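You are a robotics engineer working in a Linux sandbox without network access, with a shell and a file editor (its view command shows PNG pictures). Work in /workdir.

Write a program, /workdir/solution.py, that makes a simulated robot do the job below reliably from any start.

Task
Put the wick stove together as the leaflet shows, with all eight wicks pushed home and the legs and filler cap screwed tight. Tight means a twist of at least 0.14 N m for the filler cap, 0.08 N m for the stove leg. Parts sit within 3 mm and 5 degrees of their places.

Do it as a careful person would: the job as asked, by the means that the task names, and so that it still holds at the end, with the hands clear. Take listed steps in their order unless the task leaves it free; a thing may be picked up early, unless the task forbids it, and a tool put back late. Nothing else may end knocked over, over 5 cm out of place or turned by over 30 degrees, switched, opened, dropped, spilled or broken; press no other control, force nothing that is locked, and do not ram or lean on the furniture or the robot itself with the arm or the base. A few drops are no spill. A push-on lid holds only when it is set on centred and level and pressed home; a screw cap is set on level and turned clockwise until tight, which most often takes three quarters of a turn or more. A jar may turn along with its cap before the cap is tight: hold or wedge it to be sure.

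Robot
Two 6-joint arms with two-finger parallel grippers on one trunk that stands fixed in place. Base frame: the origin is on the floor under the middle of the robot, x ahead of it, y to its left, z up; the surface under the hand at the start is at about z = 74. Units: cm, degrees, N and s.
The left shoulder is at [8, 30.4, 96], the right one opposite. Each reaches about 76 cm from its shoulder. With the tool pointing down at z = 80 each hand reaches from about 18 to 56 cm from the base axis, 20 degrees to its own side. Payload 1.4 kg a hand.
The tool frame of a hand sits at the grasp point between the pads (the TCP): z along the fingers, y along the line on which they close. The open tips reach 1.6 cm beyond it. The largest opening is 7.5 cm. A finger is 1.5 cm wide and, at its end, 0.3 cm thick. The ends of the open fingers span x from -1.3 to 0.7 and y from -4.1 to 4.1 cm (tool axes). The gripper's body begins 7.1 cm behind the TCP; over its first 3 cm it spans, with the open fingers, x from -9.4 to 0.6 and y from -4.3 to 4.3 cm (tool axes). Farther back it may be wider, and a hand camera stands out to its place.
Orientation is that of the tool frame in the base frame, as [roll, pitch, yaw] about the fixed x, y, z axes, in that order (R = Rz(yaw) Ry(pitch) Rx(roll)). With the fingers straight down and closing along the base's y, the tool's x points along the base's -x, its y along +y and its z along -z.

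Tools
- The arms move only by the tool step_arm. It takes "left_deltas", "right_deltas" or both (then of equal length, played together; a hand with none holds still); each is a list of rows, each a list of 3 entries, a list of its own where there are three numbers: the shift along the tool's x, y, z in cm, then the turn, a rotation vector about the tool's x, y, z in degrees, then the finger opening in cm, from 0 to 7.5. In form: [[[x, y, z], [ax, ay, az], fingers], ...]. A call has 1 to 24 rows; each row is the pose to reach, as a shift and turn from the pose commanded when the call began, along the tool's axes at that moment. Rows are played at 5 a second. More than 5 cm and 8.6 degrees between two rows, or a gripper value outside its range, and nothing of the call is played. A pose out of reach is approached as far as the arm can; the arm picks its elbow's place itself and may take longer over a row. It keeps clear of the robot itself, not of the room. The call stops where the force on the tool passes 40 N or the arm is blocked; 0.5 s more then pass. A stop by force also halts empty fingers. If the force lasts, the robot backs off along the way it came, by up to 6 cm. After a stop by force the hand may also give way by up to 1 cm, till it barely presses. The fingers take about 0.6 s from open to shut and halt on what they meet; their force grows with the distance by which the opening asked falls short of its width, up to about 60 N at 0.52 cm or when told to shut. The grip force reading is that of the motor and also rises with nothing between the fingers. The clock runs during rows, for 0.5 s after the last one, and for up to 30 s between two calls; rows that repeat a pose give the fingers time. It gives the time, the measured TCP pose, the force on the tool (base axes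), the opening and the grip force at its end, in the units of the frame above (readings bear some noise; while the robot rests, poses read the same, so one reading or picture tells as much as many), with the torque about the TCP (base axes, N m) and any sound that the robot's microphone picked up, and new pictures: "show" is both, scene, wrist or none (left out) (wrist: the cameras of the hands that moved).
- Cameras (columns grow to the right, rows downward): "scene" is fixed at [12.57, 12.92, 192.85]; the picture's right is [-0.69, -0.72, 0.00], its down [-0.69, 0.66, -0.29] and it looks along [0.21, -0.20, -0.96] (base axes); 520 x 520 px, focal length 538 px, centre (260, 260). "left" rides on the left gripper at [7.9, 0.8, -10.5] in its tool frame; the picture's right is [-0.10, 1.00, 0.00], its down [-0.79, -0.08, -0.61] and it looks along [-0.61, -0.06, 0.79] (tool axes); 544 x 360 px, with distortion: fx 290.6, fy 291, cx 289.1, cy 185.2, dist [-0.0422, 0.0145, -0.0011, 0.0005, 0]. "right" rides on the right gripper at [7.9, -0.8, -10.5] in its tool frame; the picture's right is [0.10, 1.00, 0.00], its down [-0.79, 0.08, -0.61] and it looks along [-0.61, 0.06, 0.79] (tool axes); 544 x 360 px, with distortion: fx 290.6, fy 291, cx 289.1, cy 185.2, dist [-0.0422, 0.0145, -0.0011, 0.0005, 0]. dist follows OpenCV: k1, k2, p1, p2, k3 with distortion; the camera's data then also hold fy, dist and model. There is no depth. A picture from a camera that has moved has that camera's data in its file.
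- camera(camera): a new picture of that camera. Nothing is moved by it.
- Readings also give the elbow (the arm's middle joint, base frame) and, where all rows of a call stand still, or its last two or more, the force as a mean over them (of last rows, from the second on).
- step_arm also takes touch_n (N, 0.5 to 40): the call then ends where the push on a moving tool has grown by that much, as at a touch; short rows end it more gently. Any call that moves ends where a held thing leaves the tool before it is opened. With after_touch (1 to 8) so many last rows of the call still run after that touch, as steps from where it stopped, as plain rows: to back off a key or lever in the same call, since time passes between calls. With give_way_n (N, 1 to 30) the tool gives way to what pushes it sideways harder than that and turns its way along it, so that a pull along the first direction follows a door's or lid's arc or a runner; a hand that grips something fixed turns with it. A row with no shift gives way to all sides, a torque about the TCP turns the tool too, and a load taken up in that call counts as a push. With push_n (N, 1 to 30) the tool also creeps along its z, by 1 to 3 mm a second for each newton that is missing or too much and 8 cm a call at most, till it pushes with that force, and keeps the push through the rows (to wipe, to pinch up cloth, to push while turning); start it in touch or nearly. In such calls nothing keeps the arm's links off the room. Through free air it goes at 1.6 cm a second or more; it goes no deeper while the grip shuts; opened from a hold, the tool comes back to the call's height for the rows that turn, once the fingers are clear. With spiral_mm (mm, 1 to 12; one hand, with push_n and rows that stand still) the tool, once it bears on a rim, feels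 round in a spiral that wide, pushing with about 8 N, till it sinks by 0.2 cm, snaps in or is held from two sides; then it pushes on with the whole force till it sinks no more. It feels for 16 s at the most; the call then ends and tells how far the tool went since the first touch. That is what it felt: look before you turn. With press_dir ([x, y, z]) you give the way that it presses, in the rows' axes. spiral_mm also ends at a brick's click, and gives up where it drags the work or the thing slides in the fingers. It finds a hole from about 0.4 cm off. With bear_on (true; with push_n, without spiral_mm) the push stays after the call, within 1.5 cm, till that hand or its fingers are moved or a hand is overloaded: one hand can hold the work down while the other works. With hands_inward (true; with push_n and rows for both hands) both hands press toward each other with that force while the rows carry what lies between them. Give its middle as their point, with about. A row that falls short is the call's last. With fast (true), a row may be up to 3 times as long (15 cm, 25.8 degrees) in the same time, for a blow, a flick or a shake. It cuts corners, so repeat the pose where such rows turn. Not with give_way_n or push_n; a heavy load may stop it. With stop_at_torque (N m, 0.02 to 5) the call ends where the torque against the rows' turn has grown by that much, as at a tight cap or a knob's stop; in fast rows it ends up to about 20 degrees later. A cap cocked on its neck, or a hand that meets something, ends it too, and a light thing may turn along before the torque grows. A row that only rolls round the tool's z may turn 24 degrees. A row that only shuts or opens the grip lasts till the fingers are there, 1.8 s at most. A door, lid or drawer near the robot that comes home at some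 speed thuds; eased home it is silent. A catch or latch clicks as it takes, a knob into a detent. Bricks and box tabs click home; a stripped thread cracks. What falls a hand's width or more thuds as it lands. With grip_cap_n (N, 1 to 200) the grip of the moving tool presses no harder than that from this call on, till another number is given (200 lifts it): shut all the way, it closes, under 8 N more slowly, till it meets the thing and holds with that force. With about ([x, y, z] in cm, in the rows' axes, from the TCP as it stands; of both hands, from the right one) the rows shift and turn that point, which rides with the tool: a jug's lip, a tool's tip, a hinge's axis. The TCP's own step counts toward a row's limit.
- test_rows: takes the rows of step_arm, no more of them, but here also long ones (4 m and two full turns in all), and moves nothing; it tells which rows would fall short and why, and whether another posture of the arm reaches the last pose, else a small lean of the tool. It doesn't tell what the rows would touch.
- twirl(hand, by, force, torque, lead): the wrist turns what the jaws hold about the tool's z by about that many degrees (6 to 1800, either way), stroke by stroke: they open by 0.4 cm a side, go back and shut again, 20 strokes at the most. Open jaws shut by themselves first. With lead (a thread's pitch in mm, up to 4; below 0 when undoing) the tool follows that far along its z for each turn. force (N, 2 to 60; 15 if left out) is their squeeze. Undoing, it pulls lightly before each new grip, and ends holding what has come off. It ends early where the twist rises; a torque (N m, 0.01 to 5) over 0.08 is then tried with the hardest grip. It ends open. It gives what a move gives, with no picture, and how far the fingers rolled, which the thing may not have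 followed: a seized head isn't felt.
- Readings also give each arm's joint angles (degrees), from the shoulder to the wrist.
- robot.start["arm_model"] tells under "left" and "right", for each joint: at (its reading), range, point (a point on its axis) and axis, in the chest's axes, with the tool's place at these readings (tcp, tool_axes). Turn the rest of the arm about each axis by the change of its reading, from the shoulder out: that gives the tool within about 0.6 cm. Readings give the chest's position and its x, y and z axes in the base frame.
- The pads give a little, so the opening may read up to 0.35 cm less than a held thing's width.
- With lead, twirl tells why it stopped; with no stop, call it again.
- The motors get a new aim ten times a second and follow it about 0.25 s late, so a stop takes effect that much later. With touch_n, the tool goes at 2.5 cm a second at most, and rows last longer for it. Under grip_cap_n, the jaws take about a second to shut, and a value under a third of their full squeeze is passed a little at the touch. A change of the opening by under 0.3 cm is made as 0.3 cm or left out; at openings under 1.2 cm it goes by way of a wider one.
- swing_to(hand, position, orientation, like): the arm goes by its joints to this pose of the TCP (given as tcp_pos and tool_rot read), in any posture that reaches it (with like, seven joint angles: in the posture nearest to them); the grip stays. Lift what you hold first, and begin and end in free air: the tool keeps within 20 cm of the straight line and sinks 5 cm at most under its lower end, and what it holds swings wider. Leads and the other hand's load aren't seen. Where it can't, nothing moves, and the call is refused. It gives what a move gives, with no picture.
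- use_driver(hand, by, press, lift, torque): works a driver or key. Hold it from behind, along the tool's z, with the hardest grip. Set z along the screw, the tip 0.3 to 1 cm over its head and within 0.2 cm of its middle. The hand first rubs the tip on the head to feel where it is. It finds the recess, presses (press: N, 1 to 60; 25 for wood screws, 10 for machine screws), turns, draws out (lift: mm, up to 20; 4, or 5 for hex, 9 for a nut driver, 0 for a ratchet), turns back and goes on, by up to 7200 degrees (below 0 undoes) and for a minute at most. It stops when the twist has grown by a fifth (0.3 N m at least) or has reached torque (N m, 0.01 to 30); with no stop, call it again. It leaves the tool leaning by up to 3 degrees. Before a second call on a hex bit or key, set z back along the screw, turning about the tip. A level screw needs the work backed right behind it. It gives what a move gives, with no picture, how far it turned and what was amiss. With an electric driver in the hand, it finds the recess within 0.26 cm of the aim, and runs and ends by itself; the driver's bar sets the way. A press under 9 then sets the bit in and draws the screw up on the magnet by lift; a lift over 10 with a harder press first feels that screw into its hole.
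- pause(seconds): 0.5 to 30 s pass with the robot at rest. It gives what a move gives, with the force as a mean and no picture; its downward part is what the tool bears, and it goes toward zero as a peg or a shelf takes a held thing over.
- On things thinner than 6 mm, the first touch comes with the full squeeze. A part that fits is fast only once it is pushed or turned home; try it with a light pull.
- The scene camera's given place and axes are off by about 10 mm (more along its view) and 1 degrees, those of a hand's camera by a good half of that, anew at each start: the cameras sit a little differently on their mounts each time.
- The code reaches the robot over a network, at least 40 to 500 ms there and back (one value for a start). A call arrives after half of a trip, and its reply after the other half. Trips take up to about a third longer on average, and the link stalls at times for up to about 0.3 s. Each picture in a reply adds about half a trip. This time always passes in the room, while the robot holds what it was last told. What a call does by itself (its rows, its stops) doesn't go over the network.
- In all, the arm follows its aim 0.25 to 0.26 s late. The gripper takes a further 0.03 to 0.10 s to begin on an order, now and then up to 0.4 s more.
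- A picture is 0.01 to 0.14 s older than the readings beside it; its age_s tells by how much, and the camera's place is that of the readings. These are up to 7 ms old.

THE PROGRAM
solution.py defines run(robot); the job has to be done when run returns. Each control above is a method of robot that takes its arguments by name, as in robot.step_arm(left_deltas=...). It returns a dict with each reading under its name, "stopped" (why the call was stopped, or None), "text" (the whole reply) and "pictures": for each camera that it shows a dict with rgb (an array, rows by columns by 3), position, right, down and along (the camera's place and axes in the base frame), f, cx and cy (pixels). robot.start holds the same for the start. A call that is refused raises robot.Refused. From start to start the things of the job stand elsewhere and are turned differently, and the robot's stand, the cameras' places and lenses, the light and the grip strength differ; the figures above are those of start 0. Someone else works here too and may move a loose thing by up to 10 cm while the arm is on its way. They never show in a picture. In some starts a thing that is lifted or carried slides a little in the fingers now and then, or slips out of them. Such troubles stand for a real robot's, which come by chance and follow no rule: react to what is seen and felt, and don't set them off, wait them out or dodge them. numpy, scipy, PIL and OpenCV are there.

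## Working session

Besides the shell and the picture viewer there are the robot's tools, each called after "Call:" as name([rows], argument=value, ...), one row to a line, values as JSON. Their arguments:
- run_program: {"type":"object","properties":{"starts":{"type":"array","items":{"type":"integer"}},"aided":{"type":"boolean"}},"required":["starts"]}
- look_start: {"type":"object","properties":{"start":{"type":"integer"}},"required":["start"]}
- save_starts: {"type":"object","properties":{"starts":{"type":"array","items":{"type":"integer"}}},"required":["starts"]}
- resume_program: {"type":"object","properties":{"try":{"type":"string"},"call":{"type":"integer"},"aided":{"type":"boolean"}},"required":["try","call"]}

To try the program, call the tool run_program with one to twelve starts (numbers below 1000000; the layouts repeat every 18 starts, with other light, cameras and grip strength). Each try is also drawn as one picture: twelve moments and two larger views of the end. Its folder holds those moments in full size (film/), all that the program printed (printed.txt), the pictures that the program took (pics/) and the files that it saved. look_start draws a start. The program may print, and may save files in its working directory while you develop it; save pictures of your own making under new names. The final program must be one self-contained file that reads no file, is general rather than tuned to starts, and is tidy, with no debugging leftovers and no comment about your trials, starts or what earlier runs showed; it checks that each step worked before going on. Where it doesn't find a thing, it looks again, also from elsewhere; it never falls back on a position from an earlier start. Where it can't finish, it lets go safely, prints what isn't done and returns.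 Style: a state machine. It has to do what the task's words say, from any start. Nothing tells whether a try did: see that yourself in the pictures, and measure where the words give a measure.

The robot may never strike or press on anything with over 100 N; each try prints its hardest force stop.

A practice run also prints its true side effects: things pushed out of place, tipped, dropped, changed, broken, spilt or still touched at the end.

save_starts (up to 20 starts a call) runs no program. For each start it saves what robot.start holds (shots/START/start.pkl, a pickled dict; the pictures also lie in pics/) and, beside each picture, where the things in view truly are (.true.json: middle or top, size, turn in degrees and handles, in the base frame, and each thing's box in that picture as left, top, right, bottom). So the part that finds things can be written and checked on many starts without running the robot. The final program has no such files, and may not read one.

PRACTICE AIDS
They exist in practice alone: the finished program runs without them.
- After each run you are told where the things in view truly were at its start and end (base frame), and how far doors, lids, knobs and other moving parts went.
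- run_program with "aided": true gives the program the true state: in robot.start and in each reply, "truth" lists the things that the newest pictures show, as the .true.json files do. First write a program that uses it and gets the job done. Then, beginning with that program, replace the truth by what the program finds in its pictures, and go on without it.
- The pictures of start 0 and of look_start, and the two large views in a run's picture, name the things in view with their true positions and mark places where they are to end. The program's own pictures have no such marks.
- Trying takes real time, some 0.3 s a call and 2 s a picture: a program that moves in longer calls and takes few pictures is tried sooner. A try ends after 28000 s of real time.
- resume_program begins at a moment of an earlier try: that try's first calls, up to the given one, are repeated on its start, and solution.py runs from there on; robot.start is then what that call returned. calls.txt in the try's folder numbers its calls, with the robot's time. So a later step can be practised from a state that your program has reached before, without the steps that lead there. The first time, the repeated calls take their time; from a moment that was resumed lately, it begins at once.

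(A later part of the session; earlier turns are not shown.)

```bash
cd /workdir && cat src/10_geometry.py src/20_vision.py | tail -c +29001; cat src/25_parts.py
```

```text
oduct(*(range(0, n, SCAN_TILE) for n in places.shape[:2])):
            part = np.s_[i:i + SCAN_TILE, j:j + SCAN_TILE]
            if wanted[part].any():
                spots = places[part][wanted[part]]
                edges = Edges(bare, [Body(self.shape, shifted(posture, spots.mean(0)))]).thinned(40)
                if len(edges) >= 8:
                    pixels = shot.project(edges.X[:, None] + (spots - spots.mean(0)))
                    sharp = np.clip(edges.scores(pixels) / 12, 0, 1)
                    fitting = sharp if self.colour is None else edges.colour_scores(pixels, self.colour, likeness)
                    scores[part][wanted[part]] = np.sqrt(sharp * np.maximum(fitting, 0))
        return cv2.dilate(scores, np.ones((5, 5), np.uint8))

    def evidence(self, shots, places, cover):
        """How well the shots together show each posture at each of the places, from 0 to 1."""
        total, count = np.zeros((len(self.postures), *places.shape[:2])), np.zeros(places.shape[:2])
        marks = places + apply(self.postures[0], self.mark)
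        for shot in shots:
            free = cover.free(shot) * shot.beside_cloth()
            sight = cover.sight(shot, marks, free)
            likeness = free if self.colour is None else free * shot.likeness(self.colour)
            wanted = sight * sample(cv2.dilate(likeness, np.ones((3, 3), np.uint8)), shot.project(marks)) > 0.1
            total += [sight * self.scan(shot, likeness, posture, places, wanted) for posture in self.postures]
            count += sight
        return np.array([cv2.GaussianBlur(t / (count + 0.5), (0, 0), 1) for t in total])
# ---------------------------------------------------------------------------------------------
# The gripper and the parts. A part's frame lies in the middle of its foot, z up.
# ---------------------------------------------------------------------------------------------

# Cross-sections of a finger: front (x, z), back (x, z), and its inner and outer face's y.
FINGER_SECTIONS = [((0.53, 1.63), (-0.77, 1.46), 0.0, 0.28), ((0.54, -1.05), (-3.1, -1.14), 0.09, 0.75),
                   ((0.54, -4.92), (-5.77, -4.13), 0.33, 2.36), ((0.54, -6.0), (-8.2, -5.9), 0.42, 2.43)]
FINGER_SHAPES = {
    side: Shape(0.2).loft([[(xf, side * inner, zf), (xf, side * outer, zf),
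                            (xb, side * (inner + 0.1), zb), (xb, side * inner, zb)]
                           for (xf, zf), (xb, zb), inner, outer in FINGER_SECTIONS], FINGER)
    for side in (-1, 1)}
WIDEST = 7.5
PALM = Shape().box((-9.4, -7, -14), (0.9, 7, -5.6), FINGER)


def gripper_bodies(tool, opening):
    fingers = [Body(shape, tool @ pose((0, side * opening / 2, 0))) for side, shape in FINGER_SHAPES.items()]
    return fingers + [Body(PALM, tool)]


TUBES = [polar(3.36, 22.5 + 45 * k, 10.0) for k in range(8)]
STUDS = [polar(8.6, 120 * k, 6.8) for k in range(3)]
NECK = np.array([-7.92, 0.0, 6.67])
TANK_TOP = 5.62
WICK_FOOT, RING_FOOT = 2.0, 18.42
SLOTS = [pose(polar(8.41, 60 + 120 * k), rot_z(60 + 120 * k)) for k in range(3)]


def plain_tank_shape():
    shape = Shape(0.35).turned([(10.07, 0.54), (9.92, 5.26), (9.35, TANK_TOP), (0, TANK_TOP)], GREEN)
    return shape.turned([(5.28, TANK_TOP), (5.28, 6.25), (5.05, 6.4), (3.95, 6.4), (3.95, 7.5),
                         (2.3, 7.5), (2.3, 8.41), (0, 8.41)], STEEL)


def tank_shape():
    shape = plain_tank_shape()
    for x, y, z in TUBES:
        shape.turned([(0.57, 7.5), (0.57, z), (0.37, z)], BRASS, (x, y))
        shape.turned([(0.37, z), (0, z)], HOLE, (x, y))
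    shape.turned([(1.05, TANK_TOP), (1.05, NECK[2]), (0.78, NECK[2])], BRASS, NECK)
    shape.turned([(0.78, NECK[2]), (0, NECK[2])], HOLE, NECK)
    for x, y, z in STUDS:
        shape.turned([(0.32, TANK_TOP), (0.32, z), (0, z)], STEEL, (x, y))
    return shape


def sleeve_shape(foot, wall, mouth, height):
    return Shape().turned([(foot, 0.1), (wall, 0.45), (wall, height - 0.35), (mouth, height)], SHEET, inner=INSIDE)


def distant_sleeve_shape(radius, height):
    shape = Shape().turned([(radius - 0.1, 0), (radius - 0.1, height)], MESH, creased=False)
    shape.creases = shape.circle(radius - 0.05, 0)
    return shape.bead(radius, height)


def leg_shape():
    shape = Shape(0.25).turned([(0.7, 0), (0.7, 10.5), (0.8, 10.5), (0.8, 13)], STEEL)
    return shape.turned([(0.8, 13), (0.22, 13)], LIP).turned([(0.22, 13), (0.22, 14), (0, 14)], BORE)


def plain_ring_shape():
    return Shape(0.4).turned([(6.03, 0), (10.4, 0), (10.4, 0.33), (6.33, 0.33), (6.33, 1.6),
                              (6.03, 1.6), (6.03, 0)], IRON)


def ring_shape():
    shape = plain_ring_shape()
    for stud, slot in zip(STUDS, SLOTS):
        shape.turned([(0.35, 0.34), (0, 0.34)], BORE, stud)
        shape.box((-1.85, -0.76, 0.33), (1.82, 0.76, 1.19), IRON, slot)
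        shape.face(apply(slot, [(1.56 * x, 0.49 * y, 1.2) for x, y in ((-1, -1), (1, -1), (1, 1), (-1, 1))]), HOLE)
    return shape


def rack_shape():
    shape = Shape(0.4).box((-1.05, -14, 0), (1.05, 14, 3.5), WOOD)
    for hole in RACK_HOLES:
        shape.turned([(0.5, 3.51), (0, 3.51)], HOLE, hole[:2, 3])
    return shape


def rest_shape(material):
    half = [(1.5, 1.48), (2.2, 2.45), (2.2, 3.03)]
    profile = half + [(-x, z) for x, z in half[::-1]] + [(-1.5, 0), (1.5, 0)]
    return Shape(0.25).loft([[(x, y, z) for x, z in profile] for y in (-0.43, 0.43)], material)


class Solid:
    """Upright tubes (x, y, inner radius, outer radius, foot, top) and boxes (low, high)."""

    def __init__(self, tubes=(), boxes=()):
        self.tubes = np.array(tubes, float).reshape(-1, 6)
        self.boxes = np.array(boxes, float).reshape(-1, 2, 3)
        corners = [(np.hypot(x, y) + outer, 0, z) for x, y, _, outer, *ends in self.tubes for z in ends]
        self.extent = norm(np.array(corners + list(np.abs(self.boxes).max(1)))).max()

    def distance(self, P):
        beyond = []
        for x, y, inner, outer, foot, top in self.tubes:
            r = np.hypot(P[:, 0] - x, P[:, 1] - y)
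            wall = np.maximum(r - outer, inner - r) if inner else r - outer
            beyond.append(np.stack([wall, np.maximum(foot - P[:, 2], P[:, 2] - top)], 1))
        beyond += [np.maximum(low - P, P - high) for low, high in self.boxes]
        return np.min([norm(np.maximum(d, 0)) + np.minimum(d.max(1), 0) for d in beyond], 0)

    def hides(self, eye, P):
        """Whether one of the boxes stands between an eye and each of the points."""
        shares = (self.boxes[:, :, None] - eye) / (P - eye + 1e-9)
        near, far = shares.min(1).max(-1), shares.max(1).min(-1)
        return ((0 < near) & (near < np.minimum(far, 0.98))).any(0)

    def surface(self):
        """Points all over the outside."""
        points = []
        for x, y, _, outer, foot, top in self.tubes:
            angles = np.linspace(0, 360, int(np.clip(4 * outer, 4, 30)), endpoint=False)
            points += [polar(outer, a, z) + (x, y, 0) for a in angles
                       for z in np.linspace(foot, top, 2 + int((top - foot) / 2.5))]
        for low, high in self.boxes:
            points += list(itertools.product(*zip(low, high)))
        return np.array(points)


class Grip:
    """A way to hold a part: the tool's pose in the part's frame, and how wide the part is there."""

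    def __init__(self, point, depth, yaw, pitch, width, room=1.6, cost=0.0, posture=np.eye(4), skew=0.0, roll=0.0):
        """With the part in a posture, the fingers' middle passes through the point, and ends a depth below it.

        With a skew or roll they come in that far turned, and the part turns into line as they close.
        """
        point, R = apply(posture, point), tool_rotation(yaw, pitch)
        lowest = max(-(R @ corner)[2] for corner in ((0.53, 0, 1.63), (-0.77, 0, 1.46)))
        spot = min((lowest - depth) / cosd(pitch), 1.1)
        place = point - R @ (-0.1 - 0.25 * (1.1 - spot), 0, spot)
        place[2] = point[2] - depth + lowest
        askew = about(point, rot_z(yaw + skew) @ rot_x(roll) @ rot_z(-yaw))
        self.T, self.hold = inverse(posture) @ askew @ pose(place, R), inverse(pose(place, R)) @ posture
        self.rough = False
        self.width, self.slack = width, 2 * abs(sind(skew)) + abs(sind(roll))
        self.opening = min(WIDEST, width + self.slack + room)
        self.cost = cost + abs(pitch - 10) / 10 + (skew / 12) ** 2 + (roll / 10) ** 2


class Kind:
    """What is known of a sort of part beforehand."""

    def __init__(self, name, shape, solid, grips=(), turns=15, rough_grips=(), reversible=False, guises=()):
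        """The part is alike after each of the turns and, if reversible, upside down.

        Rough grips only serve to get it out of a corner. In other light it may look like one of its guises.
        """
        self.name, self.shape, self.solid, self.grips, self.rough_grips = name, shape, solid, grips, rough_grips
        self.turns, self.reversible = [pose(R=rot_z(a)) for a in range(0, 360, turns)], reversible
        self.round, self.guises = turns <= 15, [shape, *guises]
        for grip in rough_grips:
            grip.rough = True
        self.hull = solid.surface()
        self.height = self.hull[:, 2].max()
        self.radius = norm(self.hull[:, :2]).max()
        self.halo = np.array([polar(self.radius + 1.2, a, z) for a in range(0, 360, 45) for z in (0, self.height / 3)])
        self.lying = lying(self.radius if self.round else self.hull[:, 1].max(), self.height / 2)

    def alike(self, T):
        """All poses that cannot be told from the given one."""
        ends = (0, 180) if self.reversible and tilt(T) > 45 else (0,)
        return [T @ about(self.height / 2 * UP, rot_y(a)) @ turn for a in ends for turn in self.turns]


class Thing(Body):
    """Something on the table."""

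    def __init__(self, kind, T):
        super().__init__(kind.shape, T)
        self.kind, self.fitted, self.lost = kind, False, False

    @property
    def middle(self):
        return apply(self.T, self.kind.height / 2 * UP)


def rod(radius, height, inner=0.0):
    return Solid(tubes=[(0, 0, inner, radius, 0, height)])


def grips_across(z, depth, width, room=1.6):
    return [Grip((0, 0, z), depth, 0, pitch, width, room) for pitch in PITCHES]


def grips_on_wall(radius, z, depth, width, room, places=(90,)):
    return [Grip(polar(radius, place, z), depth, place + way, pitch, width, room)
            for place in places for way in (-90, 90) for pitch in PITCHES]


def lying(height, middle):
    """The posture of a part on its side, with its axis at a height and its middle over the place."""
    return pose(height * UP, rot_x(90)) @ pose(-middle * UP)


def grips_lying(z, depth, width, room=1.6):
    """Grips near the top of a part that lies on its side, with which it can be set upright."""
    return [Grip((0, 0, z), depth, yaw, pitch, width, room, 3.0, lying(0, 0))
            for yaw, pitches in ((90, (45, 35, 15)), (-90, (-40, -30, -20, -10))) for pitch in pitches]


def rough_grips_lying(heights, depth, width):
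    return [Grip((0, 0, z), depth, yaw, pitch, width, 1.2, 0.0, lying(0, 0), skew)
            for z in heights for yaw in (-90, 90) for pitch in ROUGH_PITCHES for skew in (-25, 0, 25)]


def rough_rest_grips():
    faces = [Grip((x, 0, 2.7 - abs(roll) / 75), 0.4, 0, pitch, 0.85, 1.1, abs(x), skew=skew, roll=roll)
             for x in (-1.4, 0, 1.4) for roll in range(-30, 31, 15)
             for skew in range(-50, 51, 10) for pitch in ROUGH_PITCHES]
    ends = [Grip((0, 0, 2.72), 0.4, 90, pitch, 4.4, 1.1, 2.0, skew=skew)
            for skew in (-12, 0, 12) for pitch in ROUGH_PITCHES]
    flat = [Grip((0, 0, z), 0.25, yaw, pitch, width, 1.0, 0.0, lying(0, 0), skew)
            for z, yaw, width in ((1.5, 0, 3.03), (1.5, 180, 3.03), (2.72, 90, 4.4), (2.72, -90, 4.4),
                                  (0.8, 90, 3.0), (0.8, -90, 3.0))
            for skew in (-20, -10, 0, 10, 20) for pitch in ROUGH_PITCHES]
    return faces + ends + flat


def wooden(name, low, high, fittings=()):
    return Kind(name, Shape(0.5).box(low, high, WOOD), Solid(boxes=[(low, high), *fittings]), turns=360)


def leaflet_kind(half=21.0, length=33.0, lean=22.0):
    back, top = length * sind(lean), length * cosd(lean)
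    shape = Shape(1.0).face([(0, -half, 0), (0, half, 0), (back, half, top), (back, -half, top)], PAPER)
    steps = [((back * k / 6, -half, 0), (2 * back, half, top * (k + 1) / 6)) for k in range(6)]
    return Kind("leaflet", shape, Solid(boxes=steps), turns=360)


PITCHES, ROUGH_PITCHES = range(-20, 61, 10), range(-30, 60, 5)
LEAFLET = leaflet_kind()
WICK_BOARD = wooden("board of the wicks", (-16.5, -14.5, 0), (16.5, 14.5, 1), [((-5.3, -13.8, 1), (-3.6, -3.2, 2.4))])
RING_BOARD = wooden("board of the ring", (-16.5, -13, 0), (16.5, 13, 1),
                    [((-4.6, y - 0.6, 1), (14.6, y + 0.6, 2.2)) for y in (-4.7, 4.7)])
RACK_HOLES = [pose((0, 3.5 * (3.5 - k), 0)) for k in range(8)]
RACK = Kind("rack", rack_shape(), Solid(boxes=[((-1.05, -14, 0), (1.05, 14, 3.5))]), turns=360)
UNSEEN = Kind("things not yet seen", None, Solid(boxes=[((-28, -70, 0), (22, 70, 15)), ((15, -30, 0), (35, 30, 31))]))
TANK = Kind("tank", tank_shape(), Solid(
    [(0, 0, 0, 10, 0, TANK_TOP), (0, 0, 0, 5.3, 5, 6.4), (0, 0, 0, 3.95, 6, 10), (*NECK[:2], 0, 1.05, 5, 6.7)]
    + [(x, y, 0, 0.32, 5, z) for x, y, z in STUDS]), turns=360)
TANK_NECK = Kind("neck", None, rod(1.05, 1.0), grips_across(0.6, 0.4, 2.1))
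CAP = Kind("filler cap", Shape(0.2).turned([(1.45, 0), (1.47, 1.38), (1.1, 1.59), (0, 1.6)], BRASS), rod(1.5, 1.6),
           grips_across(0.85, 0.5, 3.0))
WICK = Kind("wick", Shape().turned([(0, 0), (0.28, 0), (0.4, 0.3), (0.4, 10.2), (0.3, 10.4), (0, 10.4)], COTTON),
            rod(0.4, 10.4), grips_across(9.9, 0.4, 0.8, 1.4) + grips_lying(9.6, 0.25, 0.8, 1.4),
            rough_grips=rough_grips_lying((2, 5.2), 0.25, 0.8), reversible=True)
NARROW = Kind("narrow sleeve", sleeve_shape(2.6, 2.56, 2.45, 6.95), rod(2.65, 7.0),
              grips_across(6.0, 1.0, 5.2))
SPREADER = Kind("flame spreader", Shape(0.2).turned(
    [(2.3, 0), (2.3, 0.62), (2.9, 0.62), (2.9, 0.82), (0.65, 0.82), (0.65, 2.6), (0, 2.6)], BRASS),
    Solid([(0, 0, 0, 2.9, 0, 0.85), (0, 0, 0, 0.65, 0, 2.6)]), grips_across(1.85, 0.7, 1.3))
WIDE = Kind("wide sleeve", sleeve_shape(4.37, 4.29, 4.2, 9.72), rod(4.35, 9.8, 4.15),
            grips_on_wall(4.25, 8.8, 0.9, 0.2, 1.3))
CASING = Kind("casing", Shape(0.4).turned([(5.54, 0.4), (5.54, 12.5)], RED, inner=INSIDE),
              rod(5.6, 12.5, 5.4), grips_on_wall(5.5, 11.5, 0.8, 0.2, 1.3))
LEG = Kind("leg", leg_shape(), Solid([(0, 0, 0, 0.8, 0, 13), (0, 0, 0, 0.22, 13, 14)]),
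           grips_across(12.0, 1.0, 1.55, 1.2) + grips_lying(11.8, 0.5, 1.55, 1.2),
           rough_grips=rough_grips_lying((3, 7, 11.8), 0.5, 1.45))
RING = Kind("top ring", ring_shape(), Solid([(0, 0, 6.03, 10.4, 0, 0.35), (0, 0, 6.03, 6.33, 0, 1.6)] + [
    (*apply(slot, (x, 0, 0))[:2], 0, 0.9, 0, 1.2) for slot in SLOTS for x in (-1, 1)]),
            grips_on_wall(8.2, 0.25, 0.6, 4.37, 1.4, (-25, 0, 25)), turns=120)
REST = Kind("pan rest", rest_shape(IRON), Solid(boxes=[((-1.5, -0.43, 0), (1.5, 0.43, 2)),
                                                   ((-2.2, -0.43, 1.9), (2.2, 0.43, 3.03))]),
            grips_across(2.2, 0.8, 0.85)
            + [Grip((0, 0, 2.72), 0.6, 90, pitch, 4.4, cost=4.0) for pitch in PITCHES]
            + grips_lying(2.72, 0.25, 4.4), 180, rough_rest_grips(), guises=[rest_shape(CAST)])

COUNTS = {CASING: 1, WIDE: 1, NARROW: 1, SPREADER: 1, WICK: 8, LEG: 3, RING: 1, CAP: 1, REST: 3}
RACK_ON_BOARD = pose((-14.0, 0.25, 1.0))
LEG_STANDS = [pose((-12.5, y, 1.0)) for y in (9.7, 3.9, -1.9)]


SKETCHES = {
    TANK: [Sketch(plain_tank_shape(), (-6.5, 3.5, TANK_TOP), GREEN, 0.04)],
    LEAFLET: [Sketch(LEAFLET.shape, (2, 0, 5), None, 0.02, range(-12, 13, 2))],
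    WICK_BOARD: [Sketch(WICK_BOARD.shape, (0, 0, 1), None, 0.04, (-2, 0, 2))],
    RING_BOARD: [Sketch(RING_BOARD.shape, (0, 0, 1), None, 0.04, (-2, 0, 2))],
    CASING: [Sketch(Shape(0.4).turned([(5.5, 0), (5.5, 12.5)], RED), (0, 0, 7), RED, 0.1)],
    WIDE: [Sketch(distant_sleeve_shape(4.35, 9.8), (0, 0, 7), None, 0.12)],
    NARROW: [Sketch(distant_sleeve_shape(2.62, 7.0), (0, 0, 5), None, 0.15)],
    SPREADER: [Sketch(SPREADER.shape, (0, 0, 1), BRASS, 0.12)],
    WICK: [Sketch(WICK.shape, (0, 0, 5.2), COTTON, 0.2, range(0, 180, 6), WICK.lying)],
    LEG: [Sketch(LEG.shape, (0, 0, 7), None, 0.2), Sketch(LEG.shape, (0, 0, 7), None, 0.2, range(0, 180, 6), LEG.lying)],
    RING: [Sketch(plain_ring_shape(), (-8.3, 0, 0.3), IRON, 0.13, posture=pose(1.2 * UP))],
    CAP: [Sketch(CAP.shape, (0, 0, 1), BRASS, 0.13)],
    REST: [Sketch(REST.guises[1], (0, 0, 3.03), LIT, 0.21, range(0, 180, 15)),
           Sketch(REST.guises[1], (0, 0.43, 1.5), LIT, 0.23, range(0, 360, 20), REST.lying)]}
```

```bash
cd /workdir && cat src/30_hands.py src/35_room.py
```

```text
# ---------------------------------------------------------------------------------------------
# The hands
# ---------------------------------------------------------------------------------------------


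class Trouble(Exception):
    """A step did not work out."""


class Link:
    """The robot, and the newest of its readings."""

    def __init__(self, robot):
        self.robot, self.state = robot, dict(robot.start)

    def call(self, control, **arguments):
        try:
            reply = getattr(self.robot, control)(**arguments)
        except self.robot.Refused as refusal:
            raise Trouble(f"{control} was refused: {refusal}") from refusal
        self.state.update(reply)
        return reply

    def picture(self, camera):
        return self.call("camera", camera=camera)["pictures"][camera]


WRIST_GIVE = 0.026  # degrees by which a wrist joint yields for each N cm

# An arm's errors: six joint offsets, the sag of three joints, and the tool's shift and turn.
USUAL_ERRORS = np.array([0, 0, 0, 0, 0, 0, 0.3, 0.15, 0.35, 0.1, 0, -0.2, 0, 0, 0], float)
ERROR_SPREAD = np.array([1, 1.2, 0.9, 2, 1.6, 1.6, 0.7, 0.25, 0.25, 0.15, 0.12, 0.15, 0.3, 0.3, 0.3])


def true_pose(side, read, errors):
    """Where the tool is when it reads as given."""
    q = backward(side, read)[0]
    out = norm((np.vstack([arm_points(side, q), read[:3, 3]]) - arm_root(side))[:, :2])
    hand = 0.6 * out[3] + 0.4 * out[4]
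    levers = np.array([(out[1] + out[2] + 2 * hand) / 100 - 1,
                       (0.3 * out[2] + 0.7 * hand - out[1]) / 25 - 1, (hand - out[2]) / 10])
    bent = q + errors[:6] + np.r_[0, errors[6:9] * levers, 0, 0]
    return forward(side, bent) @ inverse(forward(side, q)) @ read @ pose(errors[9:12], from_rotvec(errors[12:]))


TRUNK = Solid([(6, y, 0, 7.2, 80, 99.6) for y in (-30, 30)], [((-15, -43.8, 81.8), (17.2, 43.8, 85.7))])
BEAM = Thing(Kind("beam", Shape().box(*TRUNK.boxes[0], FINGER), TRUNK), pose((0.3, 0, 0.3)))
HAND_CORNERS = np.array([(6.9, 0, -11.8, 2.3), (-4.4, 0, -16.6, 3.6), (0, 0, 0, 3.2)]
                        + [(x, y, -5.7, 1.7) for x in (-1.0, -7.7) for y in (-4.2, 4.2)])


def trunk_gap(T):
    """How far a hand at this pose is from where the robot guards its own trunk."""
    if T[0, 3] > 40:
        return 9.0
    return (TRUNK.distance(apply(T, HAND_CORNERS[:, :3])) - HAND_CORNERS[:, 3]).min()


def line(A, B, step=1.0, turn=4.0):
    """Poses along the straight way from A to B, without A."""
    distance, angle = gap(A, B)
    count = int(max(1, np.ceil(distance / step), np.ceil(angle / turn)))
    return [between(A, B, k / count) for k in range(1, count + 1)]


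class Hand:
    """One arm with its gripper and camera. It is steered by true poses, not by readings."""

    def __init__(self, link, side):
        self.link, self.side = link, side
        self.errors = USUAL_ERRORS.copy()
        self.mount = inverse(self.read) @ stated_camera(link.state["pictures"][side])
        self.aim, self.asked = self.read, WIDEST
        self.load, self.hold, self.held_width = None, None, 0.0

    @property
    def read(self):
        turn = Rotation.from_euler("xyz", self.link.state[self.side + "_tool_rot"], degrees=True)
        return pose(self.link.state[self.side + "_tcp_pos"], turn.as_matrix())

    @property
    def tool(self):
        return true_pose(self.side, self.read, self.errors)

    @property
    def opening(self):
        return self.link.state[self.side + "_opening"]

    @property
    def force(self):
        return np.array(self.link.state[self.side + "_force"])

    def reading_for(self, T):
        read = T
        for _ in range(2):
            read = T @ inverse(true_pose(self.side, read, self.errors)) @ read
        return read

    def joints_for(self, T):
        read = self.reading_for(T)
        q, leeway = backward(self.side, read)
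        return q, min(leeway, 4 * trunk_gap(read))

    def pose_for(self, q):
        return true_pose(self.side, forward(self.side, q), self.errors)

    def braced(self, T):
        """The pose to aim at so that the soft wrist holds the tool at T against the present push."""
        q = backward(self.side, T)[0]
        there = forward(self.side, q)
        levers = np.degrees([(forward(self.side, q + step) - there)[2, 3] for step in np.eye(6)[3:]])
        give = WRIST_GIVE * np.clip(self.force[2], 0, 20) * np.r_[0, 0, 0, levers]
        return forward(self.side, q - give) @ inverse(there) @ T

    def shot(self):
        picture, tool = self.link.picture(self.side), self.tool
        shot = Shot(picture, tool @ self.mount, gripper_bodies(tool, self.opening))
        shot.taken = self, self.read, self.opening
        return shot

    def send(self, aims, **options):
        rows = []
        for aim in aims:
            delta = inverse(self.aim) @ aim
            rows.append([delta[:3, 3].tolist(), to_rotvec(delta).tolist(), float(min(self.asked, WIDEST))])
        reply = self.link.call("step_arm", **{self.side + "_deltas": rows}, **options)
        self.aim = self.read if reply["stopped"] else aims[-1]
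        if self.load:
            self.load.T = self.tool @ self.hold
        return reply["stopped"]

    def follow(self, path, step=4.0, turn=8.0, rest=0, **options):
        """Runs through the poses, at most a step and a turn in a row. Tells why it stopped."""
        fine = [self.aim]
        for T in path:
            fine += line(fine[-1], self.reading_for(T), step / 4, turn / 4)
        aims = [self.aim]
        for here, ahead in zip(fine[1:], fine[2:]):
            distance, angle = gap(aims[-1], ahead)
            if distance > step or angle > turn:
                aims.append(here)
        aims = aims[1:] + [fine[-1]] * (1 + rest)
        for first in range(0, len(aims), 24):
            stopped = self.send(aims[first:first + 24], **options)
            if stopped:
                return stopped
        return None

    def settle(self, T, size=0.25, step=2.0):
        """Shakes the joints' friction off with a level wiggle that dies away on the pose."""
        aim, way = self.reading_for(T), polar(size, bearing(self.side, T[:3, 3]) + 40)
        approach = line(self.aim, aim, step)[:-1]
        return self.send(approach + [shifted(aim, share * way) for share in (1, -0.8, 0.55, -0.3, 0.1, 0)])

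    def glide(self, path, step=4.0, within=0.3):
        """Runs through free air and comes to rest on the last pose."""
        stopped = self.follow(path, step, rest=1)
        for attempt in range(3):
            self.check_load()
            distance, angle = gap(self.tool, path[-1])
            if not stopped and distance < within and angle < 6 * within:
                return
            if attempt or distance > 1:
                self.aim = self.read
            if stopped or distance > 3 or angle > 8:
                raise Trouble(f"the {self.side} arm was held up")
            stopped = self.settle(path[-1])

    def grip(self, opening, **options):
        self.asked = float(np.clip(opening, 0, WIDEST))
        self.send([self.aim], **options)
        return self.opening

    def check_load(self):
        if self.load and self.opening < 0.5 * self.held_width:
            thing, self.load = self.load, None
            thing.lost = True
            raise Trouble(f"the {thing.kind.name} slipped out of the fingers")

    def find_mount(self, shots):
        """Finds how the camera sits on the gripper, from the open fingers in its pictures."""
        views = [shot.from_pose(self.mount, ()) for shot in shots]
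        *fingers, palm = gripper_bodies(np.eye(4), WIDEST)
        outcome = match(views, fingers, [0.45, 0.45, 0.45, 0.4, 0.4, 0.4], 0.8, 8, pose(self.mount[:3, 3]),
                        others=[palm], jump=24, reaches=(10, 6, 4, 3, 2, 2))
        if outcome.good(0.6):
            self.mount = inverse(outcome.motion) @ self.mount
        return outcome.good(0.6)


def reposed(shot):
    """A shot, with its camera placed by what is now known of the arm."""
    hand, read, opening = shot.taken
    tool = true_pose(hand.side, read, hand.errors)
    return shot.from_pose(tool @ hand.mount, gripper_bodies(tool, opening))


def calibrate(hands, sightings, tank):
    """Finds the arms' errors and the tank's pose from (hand, reading, tank in its camera)."""
    def unpack(x):
        errors = dict(zip(hands, USUAL_ERRORS + x[3:].reshape(2, -1) * ERROR_SPREAD))
        return tank @ pose((x[0], x[1], 0), rot_z(x[2])), errors

    def misfit(x):
        T, errors = unpack(x)
        parts = [x[:3] / (3, 3, 6), x[3:]]
        for hand, read, seen in sightings:
            off = inverse(raised(T, 8)) @ true_pose(hand.side, read, errors[hand]) @ hand.mount @ seen
            parts += [apply(off, 8 * UP) / 0.15, to_rotvec(off) / 0.3]
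        return np.concatenate(parts)

    start = np.zeros(3 + 2 * len(USUAL_ERRORS))
    T, errors = unpack(least_squares(misfit, start, loss="soft_l1", f_scale=2, max_nfev=12, ftol=1e-3).x)
    for hand in hands:
        hand.errors = errors[hand]
    return T
# ---------------------------------------------------------------------------------------------
# Keeping clear of things
# ---------------------------------------------------------------------------------------------

BERTH = 1.5
JOINT_WEIGHTS = np.array([1, 1, 1, 0.6, 0.4, 0.3])  # roughly how many cm a degree moves the hand


def beads(a, b, radius, count, last_radius=None):
    """A row of balls (x, y, z, radius)."""
    return np.linspace([*a, radius], [*b, radius if last_radius is None else last_radius], count)


def finger_balls():
    """Balls that fill the finger on the side of +y, with its pad at y = 0."""
    balls = []
    for z, back, thick in [(1.45, -0.75, 0.3), (1.0, -1.2, 0.38), (0.4, -1.75, 0.5), (-0.3, -2.35, 0.62),
                           (-1.1, -3.1, 0.75), (-2.1, -4.0, 1.15), (-3.3, -5.1, 1.65), (-4.9, -7.6, 2.3)]:
        r = thick / 2
        balls.append(beads((0.55 - r, r, z), (back + r, r, z), r, int(min(5, (0.55 - back) / thick))))
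    return np.vstack(balls)


FINGER_BALLS = finger_balls()
PALM_BALLS = np.vstack(
    [beads((x, -3.8, -7.6), (x, 3.8, -7.6), 1.7, 5) for x in (-0.6, -3.1, -5.6, -8.0)]
    + [beads((-4.4, 0, -10), (-4.4, 0, -16.6), 3.5, 4, 4.0), beads((0, 0, -12), (7, 0, -11.6), 1.0, 5),
       beads((8.5, -0.7, -11.3), (8.5, 0.7, -11.3), 2.0, 2)])


def arm_balls(side, tool, opening):
    """Balls that fill the fingers, the hand and the forearm, in that order."""
    finger = FINGER_BALLS + (0, opening / 2, 0, 0)
    balls = np.vstack([finger, finger * (1, -1, 1, 1), PALM_BALLS])
    balls[:, :3] = apply(tool, balls[:, :3])
    q = backward(side, tool)[0]
    _, elbow, knuckle, wrist = arm_points(side, q)
    motor = wrist + 6.5 * rot_z(MIRROR[side] * q[0]) @ rot_y(q[1] + q[2] + q[3] - 180)[:, 0]
    return np.vstack([balls, beads(wrist, motor, 4.0, 3), beads(knuckle, elbow, 4.8, 7)])


def joint_path(stops):
    """Joint angles in small steps, straight from each of the stops to the next."""
    return [q for a, b in zip(stops, stops[1:])
            for q in np.linspace(a, b, 2 + int(np.abs((b - a) * JOINT_WEIGHTS).max()))]


class Room:
    """All that stands on the table, as far as it is known, and the two hands."""

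    def __init__(self, hands):
        self.hands, self.things = hands, []
        self.chance = np.random.default_rng(0)

    def other(self, hand):
        return next(h for h in self.hands if h is not hand)

    def standing(self, without=()):
        held = [h.load for h in self.hands]
        return [t for t in self.things if t not in held and t not in without]

    def distance(self, points, things, limit=5.0):
        """From each of the points to the nearest of the things or the table, up to a limit."""
        least = np.minimum(points[:, 2] - TABLE, limit)
        for thing in things:
            near = np.flatnonzero(norm(points - thing.place) < thing.kind.solid.extent + limit)
            if len(near):
                distances = thing.kind.solid.distance(apply(inverse(thing.T), points[near]))
                least[near] = np.minimum(least[near], distances)
        return least

    def clearance(self, hand, tools, opening, without=(), load=None, other_arm=True, snug=False):
        """The least gap round an arm at the tool poses; load holds points carried by the tool.

        The hand and forearm need a wider berth than the fingers, unless the fit may be snug.
        """
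        balls = np.stack([arm_balls(hand.side, T, opening) for T in tools])
        balls[:, 2 * len(FINGER_BALLS):, 3] += -0.4 if snug else 0.6
        if load is not None:
            carried = np.stack([np.c_[apply(T, load), np.zeros(len(load))] for T in tools])
            balls = np.concatenate([carried, balls], 1)
        points, radii = balls[..., :3].reshape(-1, 3), balls[..., 3].ravel()
        least = (self.distance(points, self.standing(without), 9.0) - radii).min()
        least = min(least, *(trunk_gap(T) for T in tools))
        if other_arm:
            other = self.other(hand)
            least = min(least, arms_apart(balls, arm_balls(other.side, other.tool, other.opening)) - 2.0)
        return least

    def route(self, hand, goal, patience=0):
        """Tool poses that lead through free air to the goal, or None. With patience, narrow ways are tried too."""
        load = None if hand.load is None else apply(hand.hold, hand.load.kind.hull)
        opening, ends = max(hand.opening, hand.asked), [hand.tool, goal]
        tight = [self.clearance(hand, [T], opening, load=load) for T in ends]
        floor = min(TABLE + 12, *(T[2, 3] - 1 for T in ends))

        def free(stops, share=1.0):
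            for q in joint_path(stops)[::2]:
                T = hand.pose_for(q)
                need = min([BERTH] + [c - 0.15 + 0.2 * gap(T, E)[0] for c, E in zip(tight, ends)])
                if T[2, 3] < floor or self.clearance(hand, [T], opening, load=load) < min(need, share * need):
                    return False
            return True

        for vias in self.detours(hand, *ends):
            stops, leeways = zip(*[hand.joints_for(T) for T in [ends[0], *vias, goal]])
            if min(leeways[1:-1], default=9) > 1 and free(stops):
                break
        else:
            stops = self.explore(stops[0], stops[-1], lambda a, b: free([a, b], 0.6), patience)
        return stops and [hand.pose_for(q) for q in joint_path(stops)[:-1]] + [goal]

    @staticmethod
    def detours(hand, start, goal):
        """Ways over the top, from the plainest on: each a list of poses to pass through."""
        def lifted(T, height, inward):
            for extra in range(0, 20, 3):
                back = polar(-inward - extra, bearing(hand.side, T[:3, 3]), max(0, height - T[2, 3]))
                if backward(hand.side, shifted(T, back))[1] > 6:
                    break
            return shifted(T, back)

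        yield []
        lowest, highest = sorted([start[2, 3], goal[2, 3]])
        for inward in (0, 8):
            for height in np.arange(lowest + 3, max(highest, 108) + 4, 4):
                yield [lifted(start, height, inward), lifted(goal, height, inward)]

    def explore(self, start, goal, free, patience):
        """Grows trees of free moves from two sets of joint angles till they meet. Gives the way, or None."""
        low = np.maximum(np.minimum(start, goal) - 35, JOINT_LOW + 5)
        high = np.minimum(np.maximum(start, goal) + 35, JOINT_HIGH - 5)
        trees = [[[start]], [[goal]]]

        def nearest(tree, q):
            return min(tree, key=lambda branch: norm((branch[-1] - q) * JOINT_WEIGHTS))

        for turn in range(patience):
            aim = self.chance.uniform(low, high)
            branch = nearest(trees[turn % 2], aim)
            q = branch[-1] + (aim - branch[-1]) * self.chance.uniform(0.1, 0.6)
            if free(branch[-1], q):
                trees[turn % 2].append(branch + [q])
                first, last = (nearest(tree, q) for tree in trees)
                if free(first[-1], last[-1]):
                    stops, ahead = [start], first[1:] + last[::-1]
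                    while ahead:
                        k = next(k for k in reversed(range(len(ahead))) if k == 0 or free(stops[-1], ahead[k]))
                        stops, ahead = stops + [ahead[k]], ahead[k + 1:]
                    return stops
        return None

    def travel(self, hand, goal, within=0.3, path=None):
        path = path or self.route(hand, goal, 1200)
        if path is None:
            raise Trouble(f"the {hand.side} hand has no free way")
        hand.glide(path, 3.0 if hand.load else 4.0, within)


def arms_apart(A, B):
    A, B = A.reshape(-1, 4), B.reshape(-1, 4)
    A, B = A[A[:, 3] > 0.3], B[B[:, 3] > 0.3]
    return (cdist(A[:, :3], B[:, :3]) - A[:, 3:] - B[:, 3]).min()
```

```bash
cd /workdir && cat src/40_looking.py
```

```text
# ---------------------------------------------------------------------------------------------
# Finding and measuring things
# ---------------------------------------------------------------------------------------------

NEARLY_SHUT = 1.3
FIELD = (0.85, 0.58)  # half the width and height of a picture, in focal lengths
FLAT = 0.01  # the spread of what a level surface settles


def strain(hand, T, snug=False):
    """How awkward a tool pose is for an arm; infinite where it is out of reach."""
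    q, leeway = hand.joints_for(T)
    if leeway < (0.3 if snug else 3):
        return np.inf
    return max(0, 15 - leeway, 36 - 8 * leeway) / 4 + max(0, q[0] - 50) / 5 + (q[5] / 60) ** 2 + ((q[4] - 90) / 35) ** 2


def view_pose(hand, point, distance, yaw, pitch, aside=24.0):
    """The tool pose from which the camera sees the point in front of the fingertips."""
    R = tool_rotation(yaw, pitch)
    return pose(point - R @ (hand.mount[:3, 3] + distance * np.array([-sind(aside), 0, cosd(aside)])), R)


def facing(T):
    """The direction, in plan, in which a tool looks."""
    return heading(T[:3, 2] - T[:3, 0])


def levelled(T):
    return pose((T[0, 3], T[1, 3], TABLE), rot_z(heading(T[:3, 0])))


class Looker(Room):
    """The room, with the means to find out what is in it."""

    def __init__(self, link):
        super().__init__([Hand(link, "left"), Hand(link, "right")])
        self.tank, self.rack, self.boards = None, None, []
        self.blanks = []  # kinds and places of things that were not there on a closer look

    def loose(self, kind):
        return [t for t in self.things if t.kind is kind and not t.fitted]

    def missing(self, kind):
        return COUNTS[kind] - sum(t.kind is kind for t in self.things)

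    def nearest_hand(self, point):
        return min(self.hands, key=lambda hand: norm(arm_root(hand.side) - point))

    def level(self, points):
        """The height of the table or the board under each of the points."""
        inside = np.reshape(points, (-1, 3)) * (1, 1, 0) + (0, 0, TABLE + 0.5)
        on_board = np.zeros(len(inside), bool)
        for board in self.boards:
            on_board |= board.kind.solid.distance(apply(inverse(board.T), inside)) < 0
        return np.where(on_board, BOARD, TABLE).reshape(np.shape(points)[:-1])

    def table_edge(self):
        return min([board.place[0] - 20.5 for board in self.boards], default=0)

    def ground(self, middle, before, behind, aside):
        """A grid of places on the table and the boards."""
        front = max(self.table_edge(), middle[0] - before)
        places = grid((front, middle[1] - aside), (middle[0] + behind, middle[1] + aside))
        places[..., 2] = self.level(places)
        return places

    def cover(self):
        blocks = [t for t in self.things if t.kind in (RACK, WICK_BOARD, RING_BOARD)]
        return Cover([t for t in self.things if t.shape and t not in blocks], blocks + [BEAM])

    def scenery(self, hand, without=()):
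        """What may hide something from a hand's camera."""
        other = self.other(hand)
        things = [t for t in self.things if t.shape and t not in without]
        return things + gripper_bodies(other.tool, other.opening) + [BEAM]

    # Where to look from

    def park(self, hand):
        side = -MIRROR[hand.side]
        goal = pose((22, side * 52, 103), tool_rotation(side * 45, 10))
        if gap(hand.tool, goal)[0] > 3:
            self.travel(hand, goal, 1.0)

    def hidden(self, hand, T, points, without=()):
        """The share of the points that a hand's camera would not see from the tool pose."""
        eye, ahead = apply(T, hand.mount[:3, 3]), apply(inverse(T @ hand.mount), points)
        bodies = self.scenery(hand, without) + gripper_bodies(T, hand.asked)
        behind = cast_all(bodies, eye, unit(points - eye))[0] < norm(points - eye) - 0.8
        return np.mean(behind | (np.abs(ahead[:, :2]) > ahead[:, 2:] * FIELD).any(1))

    def viewpoints(self, hand, points, without, distance, slant, cost):
        """Free tool poses from which the points are in sight, best first."""
        middle, options = points.mean(0), []
        for far, yaw, pitch in itertools.product((0, 4, 9, 15), range(-90, 91, 18), range(0, 61, 10)):
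            T = view_pose(hand, middle, distance + far, bearing(hand.side, middle) + yaw, pitch)
            price = strain(hand, T) + far / 4 + ((pitch + 24 - slant) / 15) ** 2
            if price < np.inf:
                options.append((price + cost(T), len(options), T, False))
        heapq.heapify(options)
        while options and options[0][0] < np.inf:
            price, index, T, checked = heapq.heappop(options)
            if checked:
                yield T
            elif self.clearance(hand, [T], WIDEST) > 2.0:
                heapq.heappush(options, (price + 15 * self.hidden(hand, T, points, without), index, T, True))

    def vantage(self, hand, thing, T, change):
        """A free tool pose from which a thing is in sight, as like T as may be after some change from 0 to 1."""
        points = apply(thing.T, thing.kind.hull)
        points = points[np.argsort(norm(points - T[:3, 3]))[:12]]
        for share in np.linspace(change, 1, 400):
            x = share * self.chance.uniform(-1, 1, 6) * (12, 12, 12, 25, 25, 70)
            V = pose(T[:3, 3] + x[:3], from_rotvec(x[3:]) @ T[:3, :3])
            if (strain(hand, V) < np.inf and self.hidden(hand, V, points, [thing]) < 0.3
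                    and (share == 0 or self.clearance(hand, [V], hand.asked) > 1)):
                return V
        return T

    def go_to_any(self, hand, poses, tries=6):
        for T in itertools.islice(poses, tries):
            path = self.route(hand, T)
            if path is not None:
                return hand.glide(path, within=0.8)
        raise Trouble(f"the {hand.side} hand finds no place to look from")

    def sweep(self, hand, places, count):
        """Takes pictures, each from where most is in sight of the places seen least so far."""
        self.park(self.other(hand))
        hand.grip(NEARLY_SHUT)
        stride = max(1, min(places.shape[:2]) // 14)
        points = np.vstack([places[::stride, ::stride] + z * UP for z in (1, 9)])
        model, cover, views = hand.shot(), self.cover(), []
        model.beside_fingers()
        for target in self.chance.choice(points.reshape(-1, 3), 900):
            distance, turn, pitch = self.chance.uniform((24, -100, -15), (50, 100, 35))
            T = view_pose(hand, target, distance, bearing(hand.side, target) + turn, pitch)
            if len(views) < 200 and strain(hand, T) < 4 and self.clearance(hand, [T], NEARLY_SHUT) > 2.5:
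                views.append((T, cover.sight(model.from_pose(T @ hand.mount), points)))
        chosen, seen, shots = [], 0.0, []
        while views and len(chosen) < count:
            T, sight = max(views, key=lambda view: (view[1] * np.exp(-1.2 * seen)).sum())
            views = [view for view in views if gap(view[0] @ hand.mount, T @ hand.mount)[0] > 8]
            chosen.append(T)
            seen = seen + sight
        while chosen:
            T = chosen.pop(int(np.argmin([np.dot(gap(hand.tool, T), (1, 0.4)) for T in chosen])))
            path = self.route(hand, T)
            if path is not None:
                hand.glide(path, within=0.8)
                shots.append(hand.shot())
        return shots

    # What the pictures show

    def peaks(self, kind, sketch, shots, places):
        """The poses at which the shots show a sketch, best first, each with its score."""
        scores = sketch.evidence(shots, places, self.cover())
        best = scores.max(0)
        for other, place in self.blanks:
            best[(norm((places - place)[..., :2]) < 2) & (other is kind)] *= 0.7
        while best.max() > sketch.least:
            index = np.unravel_index(best.argmax(), best.shape)
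            yield best[index], shifted(sketch.postures[scores[:, index[0], index[1]].argmax()], places[index])
            best[norm((places - places[index])[..., :2]) < 2.4] = 0

    def has_room(self, thing):
        """Whether no other part is known to be where this thing would be."""
        rivals = [t for t in self.things if t.kind in COUNTS or t is self.tank]
        return thing.kind not in COUNTS or self.distance(thing.middle[None] + 0.6 * UP, rivals)[0] > 0.3 and all(
            norm(thing.middle - t.middle) > 1 + t.kind.radius for t in rivals if t.kind is thing.kind)

    def spot(self, kind, shots, places, count=1):
        """Adds up to so many things of a kind that the shots show at the places, and that bear a closer look."""
        found = []
        for sketch in itertools.takewhile(lambda _: len(found) < count, SKETCHES[kind]):
            peaks = itertools.islice(self.peaks(kind, sketch, shots, places), count + 5)
            merits, measured = {Thing(kind, T): score for score, T in peaks}, []
            while len(found) < count and max(merits.values(), default=0) > sketch.least:
                thing = max(merits, key=merits.get)
                if not self.has_room(thing) or thing in found:
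                    del merits[thing]
                elif thing in measured:
                    self.things.append(thing)
                    found.append(thing)
                else:
                    merits[thing] *= self.measure(thing, shots)
                    measured.append(thing)
        return found

    def laid_flat(self, thing):
        """The pose of a thing if it did not lean."""
        lean = wrap(tilt(thing.T), 90)
        if abs(lean) < 3:
            return thing.T
        T = about(thing.middle, from_rotvec(lean * unit(np.cross(thing.T[:3, 2], UP)))) @ thing.T
        fall = apply(T, thing.kind.hull)[:, 2].min() - self.level(thing.middle)
        return raised(T, -fall * (fall < 1.1))

    def settled(self, thing):
        """The pose of a thing after a straight fall."""
        return raised(thing.T, self.level(thing.middle) - apply(thing.T, thing.kind.hull)[:, 2].min())

    def pin_down(self, thing, shots, doubt, others, jump):
        """Fits a thing to the shots, as resting flat or, if that agrees much better, as leaning.

        doubt: how far it may be off sideways, upwards and in its turn. Tells how well the edges agree.
        """
        (slide, rise, turn), upright, flat = doubt, tilt(thing.T) < 45, self.laid_flat(thing)
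        spin = FLAT if thing.kind.round and upright else turn
        ends = (0, 180) if thing.kind is LEG and not upright else (0,)
        stances = [(about(thing.middle, rot_z(a)) @ flat, (slide, slide, rise, 0.3, 0.3, spin), 0.0) for a in ends]
        stances += [(thing.T, (slide, slide, 0.5, 10, 10, spin), 0.15)] * (thing.kind in COUNTS)
        best, pivot = 0.0, pose(thing.middle)
        for (T, spread, handicap), shape in itertools.product(stances, thing.kind.guises):
            if handicap and best > 0.6:
                break
            body = Body(shape, T)
            outcome = match(shots, [body], spread, 0.7, 3, pivot, jump, others=others)
            if outcome.good(best + handicap):
                best, thing.T = outcome.agreement - handicap, body.T
        return best

    def measure(self, thing, shots):
        """Fits a thing that was just spotted to the shots that show it best. Tells how well they agree."""
        marks, cover = apply(thing.T, thing.kind.hull)[None], self.cover()
        shots = sorted(shots, key=lambda shot: -cover.sight(shot, marks).mean())
        shots = shots[:3 if thing.kind in COUNTS else 6]
        others = [t for t in self.things if t.shape]
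        if thing.kind in (TANK, RING):
            body = Body(SKETCHES[thing.kind][0].shape, thing.T)
            match(shots, [body], [0.7, 0.7, 0.5, 2, 2, FLAT], others=others, jump=8)
            trials = [Body(thing.shape, body.T @ pose(R=rot_z(a))) for a in range(0, 360 // len(thing.kind.turns), 10)]
            marks = [fit(shots[:1], [trial], [0.3, 0.3, 0.3, 1, 1, 6], others, reaches=(6, 4, 2)) for trial in trials]
            thing.T = trials[int(np.argmax([mark.agreement for mark in marks]))].T
        return self.pin_down(thing, shots, (0.6, 0.02, 8), others, 6)

    def search(self, kind, middle, likely=()):
        """Looks for a missing thing: at the likely poses, round the middle, then all over the table."""
        hand = self.nearest_hand(middle)
        wide = self.ground(self.tank.place, 30, 32, 62)
        halves = {h: np.array_split(wide, 2, 1)[h.side == "left"] for h in self.hands}
        for hand, places, views in ((hand, self.ground(middle, 14, 14, 14), 4), (hand, halves[hand], 6),
                                    (self.other(hand), halves[self.other(hand)], 6)):
            shots = self.sweep(hand, places, views)
            for thing in filter(self.has_room, [Thing(kind, T) for T in likely]):
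                if self.measure(thing, shots) > 0.45 and self.has_room(thing):
                    return self.things.append(thing)
            if self.spot(kind, shots, places, self.missing(kind)):
                return None
        self.blanks = []
        raise Trouble(f"no {kind.name} is to be found")

    def homes(self, kind):
        """The poses at which parts of a kind are stored."""
        if kind is WICK:
            return [self.rack.T @ hole for hole in RACK_HOLES]
        return [self.boards[0].T @ stand for stand in LEG_STANDS] if kind is LEG else []

    def in_rack(self, thing):
        return thing.kind is WICK and self.distance(apply(thing.T, [2 * UP]), [self.rack])[0] < 0

    def look_at(self, thing, hand):
        """Sets a thing to where a hand's camera sees it. Tells whether it does."""
        shot, doubt, jump = hand.shot(), (0.6, 0.15, 4), 22
        if self.in_rack(thing):
            group = [self.rack, *filter(self.in_rack, self.things)]
            outcome = match([shot], [Body(t.shape, t.T) for t in group], (0.6, 0.6, 0.4, FLAT, FLAT, 0.6), 0.7, 3,
                            pose(thing.middle), jump, others=self.scenery(hand, group))
            if outcome.good():
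                doubt, jump = (0.12, 0.05, 4), 6
                for member in group:
                    member.T = outcome.motion @ member.T
        return self.pin_down(thing, [shot], doubt, self.scenery(hand, [thing]), jump) > 0.42

    # The first survey

    def find_tank(self):
        middle = np.array([46.0, 8.0, TABLE])
        self.things = [Thing(UNSEEN, pose(middle - (7, 0, 0)))]
        for hand, aside in itertools.product(self.hands, (20, 35)):
            for shot in self.sweep(hand, self.ground(middle, 14, 16, aside), 2):
                for tank in self.spot(TANK, [shot], self.ground(middle, 22, 24, aside + 10)):
                    if match([shot], [tank], [1, 1, 1, 3, 3, 3], frame=pose(tank.middle), jump=10).good(0.65, 100):
                        tank.T, tank.fitted = levelled(about(shot.eye, turn_onto(tank.T[:3, 2], UP)) @ tank.T), True
                        self.tank, self.things = tank, [tank, Thing(UNSEEN, pose(tank.place))]
                        return
                    self.things.remove(tank)
        raise Trouble("no tank is to be found")

    def circle_tank(self, hand):
        """Pictures of the tank from several sides."""
        self.park(self.other(hand))
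        hand.asked, points, shots = WIDEST, apply(self.tank.T, TUBES + STUDS), []
        for turn, slant, distance in ((-45, 35, 24), (-30, 60, 24), (0, 35, 28), (30, 60, 24), (45, 35, 24)):
            yaw = bearing(hand.side, self.tank.place) - MIRROR[hand.side] * turn
            self.go_to_any(hand, self.viewpoints(hand, points, [self.tank], distance, slant,
                                                 lambda T: (wrap(facing(T) - yaw) / 15) ** 2))
            shots.append(hand.shot())
        return shots

    def measure_arms(self, shots):
        """Calibrates both arms on the shots that show the tank."""
        sightings = []
        for shot in map(reposed, shots):
            body = Body(TANK.shape, self.tank.T)
            if shot.shows(shot.project(self.tank.middle), 20) and match(
                    [shot], [body], [1, 1, 1, 3, 3, 3], 0.75, 6, raised(body.T, 8), jump=60,
                    reaches=(8, 5, 3.5, 2.5, 2, 2)).good(0.68, 150):
                sightings.append((*shot.taken[:2], inverse(shot.T) @ body.T))
        if any(sum(hand is seer for seer, _, _ in sightings) < 3 for hand in self.hands):
            raise Trouble("the tank is not seen well enough to calibrate the arms")
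        self.tank.T = calibrate(self.hands, sightings, self.tank.T)

    def survey(self):
        """Finds the tank, calibrates the arms, and finds all that stands on the table."""
        self.boards, shots = [], []
        self.find_tank()
        for hand in self.hands:
            shots += self.circle_tank(hand)
            if not hand.find_mount(shots[-5:]):
                raise Trouble(f"the {hand.side} camera does not show its fingers")
            shots += self.sweep(hand, self.ground(self.tank.place - (0, 24 * MIRROR[hand.side], 0), 22, 20, 28), 6)
        self.measure_arms(shots)
        self.take_stock([reposed(shot) for shot in shots])

    def take_stock(self, shots):
        centre, unseen = self.tank.place, self.things.pop()
        for kind, x, y in ((RING_BOARD, 0, 27), (WICK_BOARD, 0, -29), (LEAFLET, 21, 0)):
            found = self.spot(kind, shots, grid(centre + (x - 12, y - 12, 0), centre + (x + 12, y + 12, 0)))
            if not found:
                self.things.append(unseen)
                raise Trouble(f"the {kind.name} is not to be found")
            found[0].T = levelled(found[0].T)
            self.boards += found * (kind is not LEAFLET)
        self.rack = Thing(RACK, self.boards[1].T @ RACK_ON_BOARD)
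        self.things += [self.rack] + [Thing(kind, T) for kind in COUNTS for T in self.homes(kind)]
        places = self.ground(centre, 30, 26, 56)
        for attempt in range(3):
            for kind in filter(self.missing, COUNTS):
                self.spot(kind, shots, places, self.missing(kind))
            if attempt == 2 or not any(self.missing(kind) for kind in COUNTS if kind is not REST):
                return
            self.things.append(unseen)
            for hand, half in zip(self.hands, np.array_split(places, 2, 1)[::-1]):
                shots += self.sweep(hand, half, 3)
            self.things.remove(unseen)

    # The stove as a landmark

    def anchored(self, hand, loose=1.0):
        """A picture whose camera pose is set right by the stove, and whether enough of that showed."""
        shot, stove = hand.shot(), [t for t in self.things if t.fitted and t.kind is not WICK]
        marks, turn = [t for t in stove if t.kind is RING] or [t for t in stove if t.kind in (TANK, CAP, LEG)], 0.6
        if len(Edges(shot, marks[:1], self.scenery(hand, marks[:1]))) < 60:
            marks, turn = stove, 0.2
        spread = loose * np.array([0.4, 0.4, 0.4, turn, turn, 1.3 * turn])
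        outcome = match([shot], [Body(t.shape, t.T) for t in marks], spread, 0.66, 3, pose(marks[0].middle + 3 * UP),
                        others=self.scenery(hand, marks), jump=int(10 * loose))
        if outcome.good(0.5, 25):
            shot.T = inverse(outcome.motion) @ shot.T
        return shot, outcome.good(0.5, 25)

    def move_stove(self, T):
        motion = levelled(T) @ inverse(self.tank.T)
        for thing in self.things:
            if thing.fitted:
                thing.T = motion @ thing.T

    def follow_stove(self, hand):
        """Notes how far the stove has been pushed about, as a hand's camera sees it."""
        shot, anchored = self.anchored(hand, 2.0)
        if not anchored:
            return self.find_stove(hand)
        self.move_stove(hand.tool @ hand.mount @ inverse(shot.T) @ self.tank.T)

    def find_stove(self, hand):
        """Looks for the stove when it may have been moved or turned far."""
        stove = [t for t in self.things if t.fitted]
        hand.asked, points = WIDEST, apply(self.tank.T, TUBES + STUDS)
        for distance, slant in ((30, 45), (40, 35)):
            self.go_to_any(hand, self.viewpoints(hand, points, stove, distance, slant, lambda T: 0.0))
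            shot, bodies = hand.shot(), [Body(t.shape, t.T) for t in stove]
            for spread in ([2, 2, 0.2, 0.3, 0.3, 10], [8, 8, 0.2, 0.3, 0.3, 30]):
                outcome = match([shot], bodies, spread, 0.66, 25, pose(self.tank.middle),
                                others=self.scenery(hand, stove), jump=40, reaches=(8, 5, 3.5, 2.5, 2, 2))
                if outcome.good(0.62, 100):
                    return self.move_stove(outcome.motion @ self.tank.T)
                bodies = [Body(t.shape, t.T) for t in stove]
        raise Trouble("the stove is not where it was")
```

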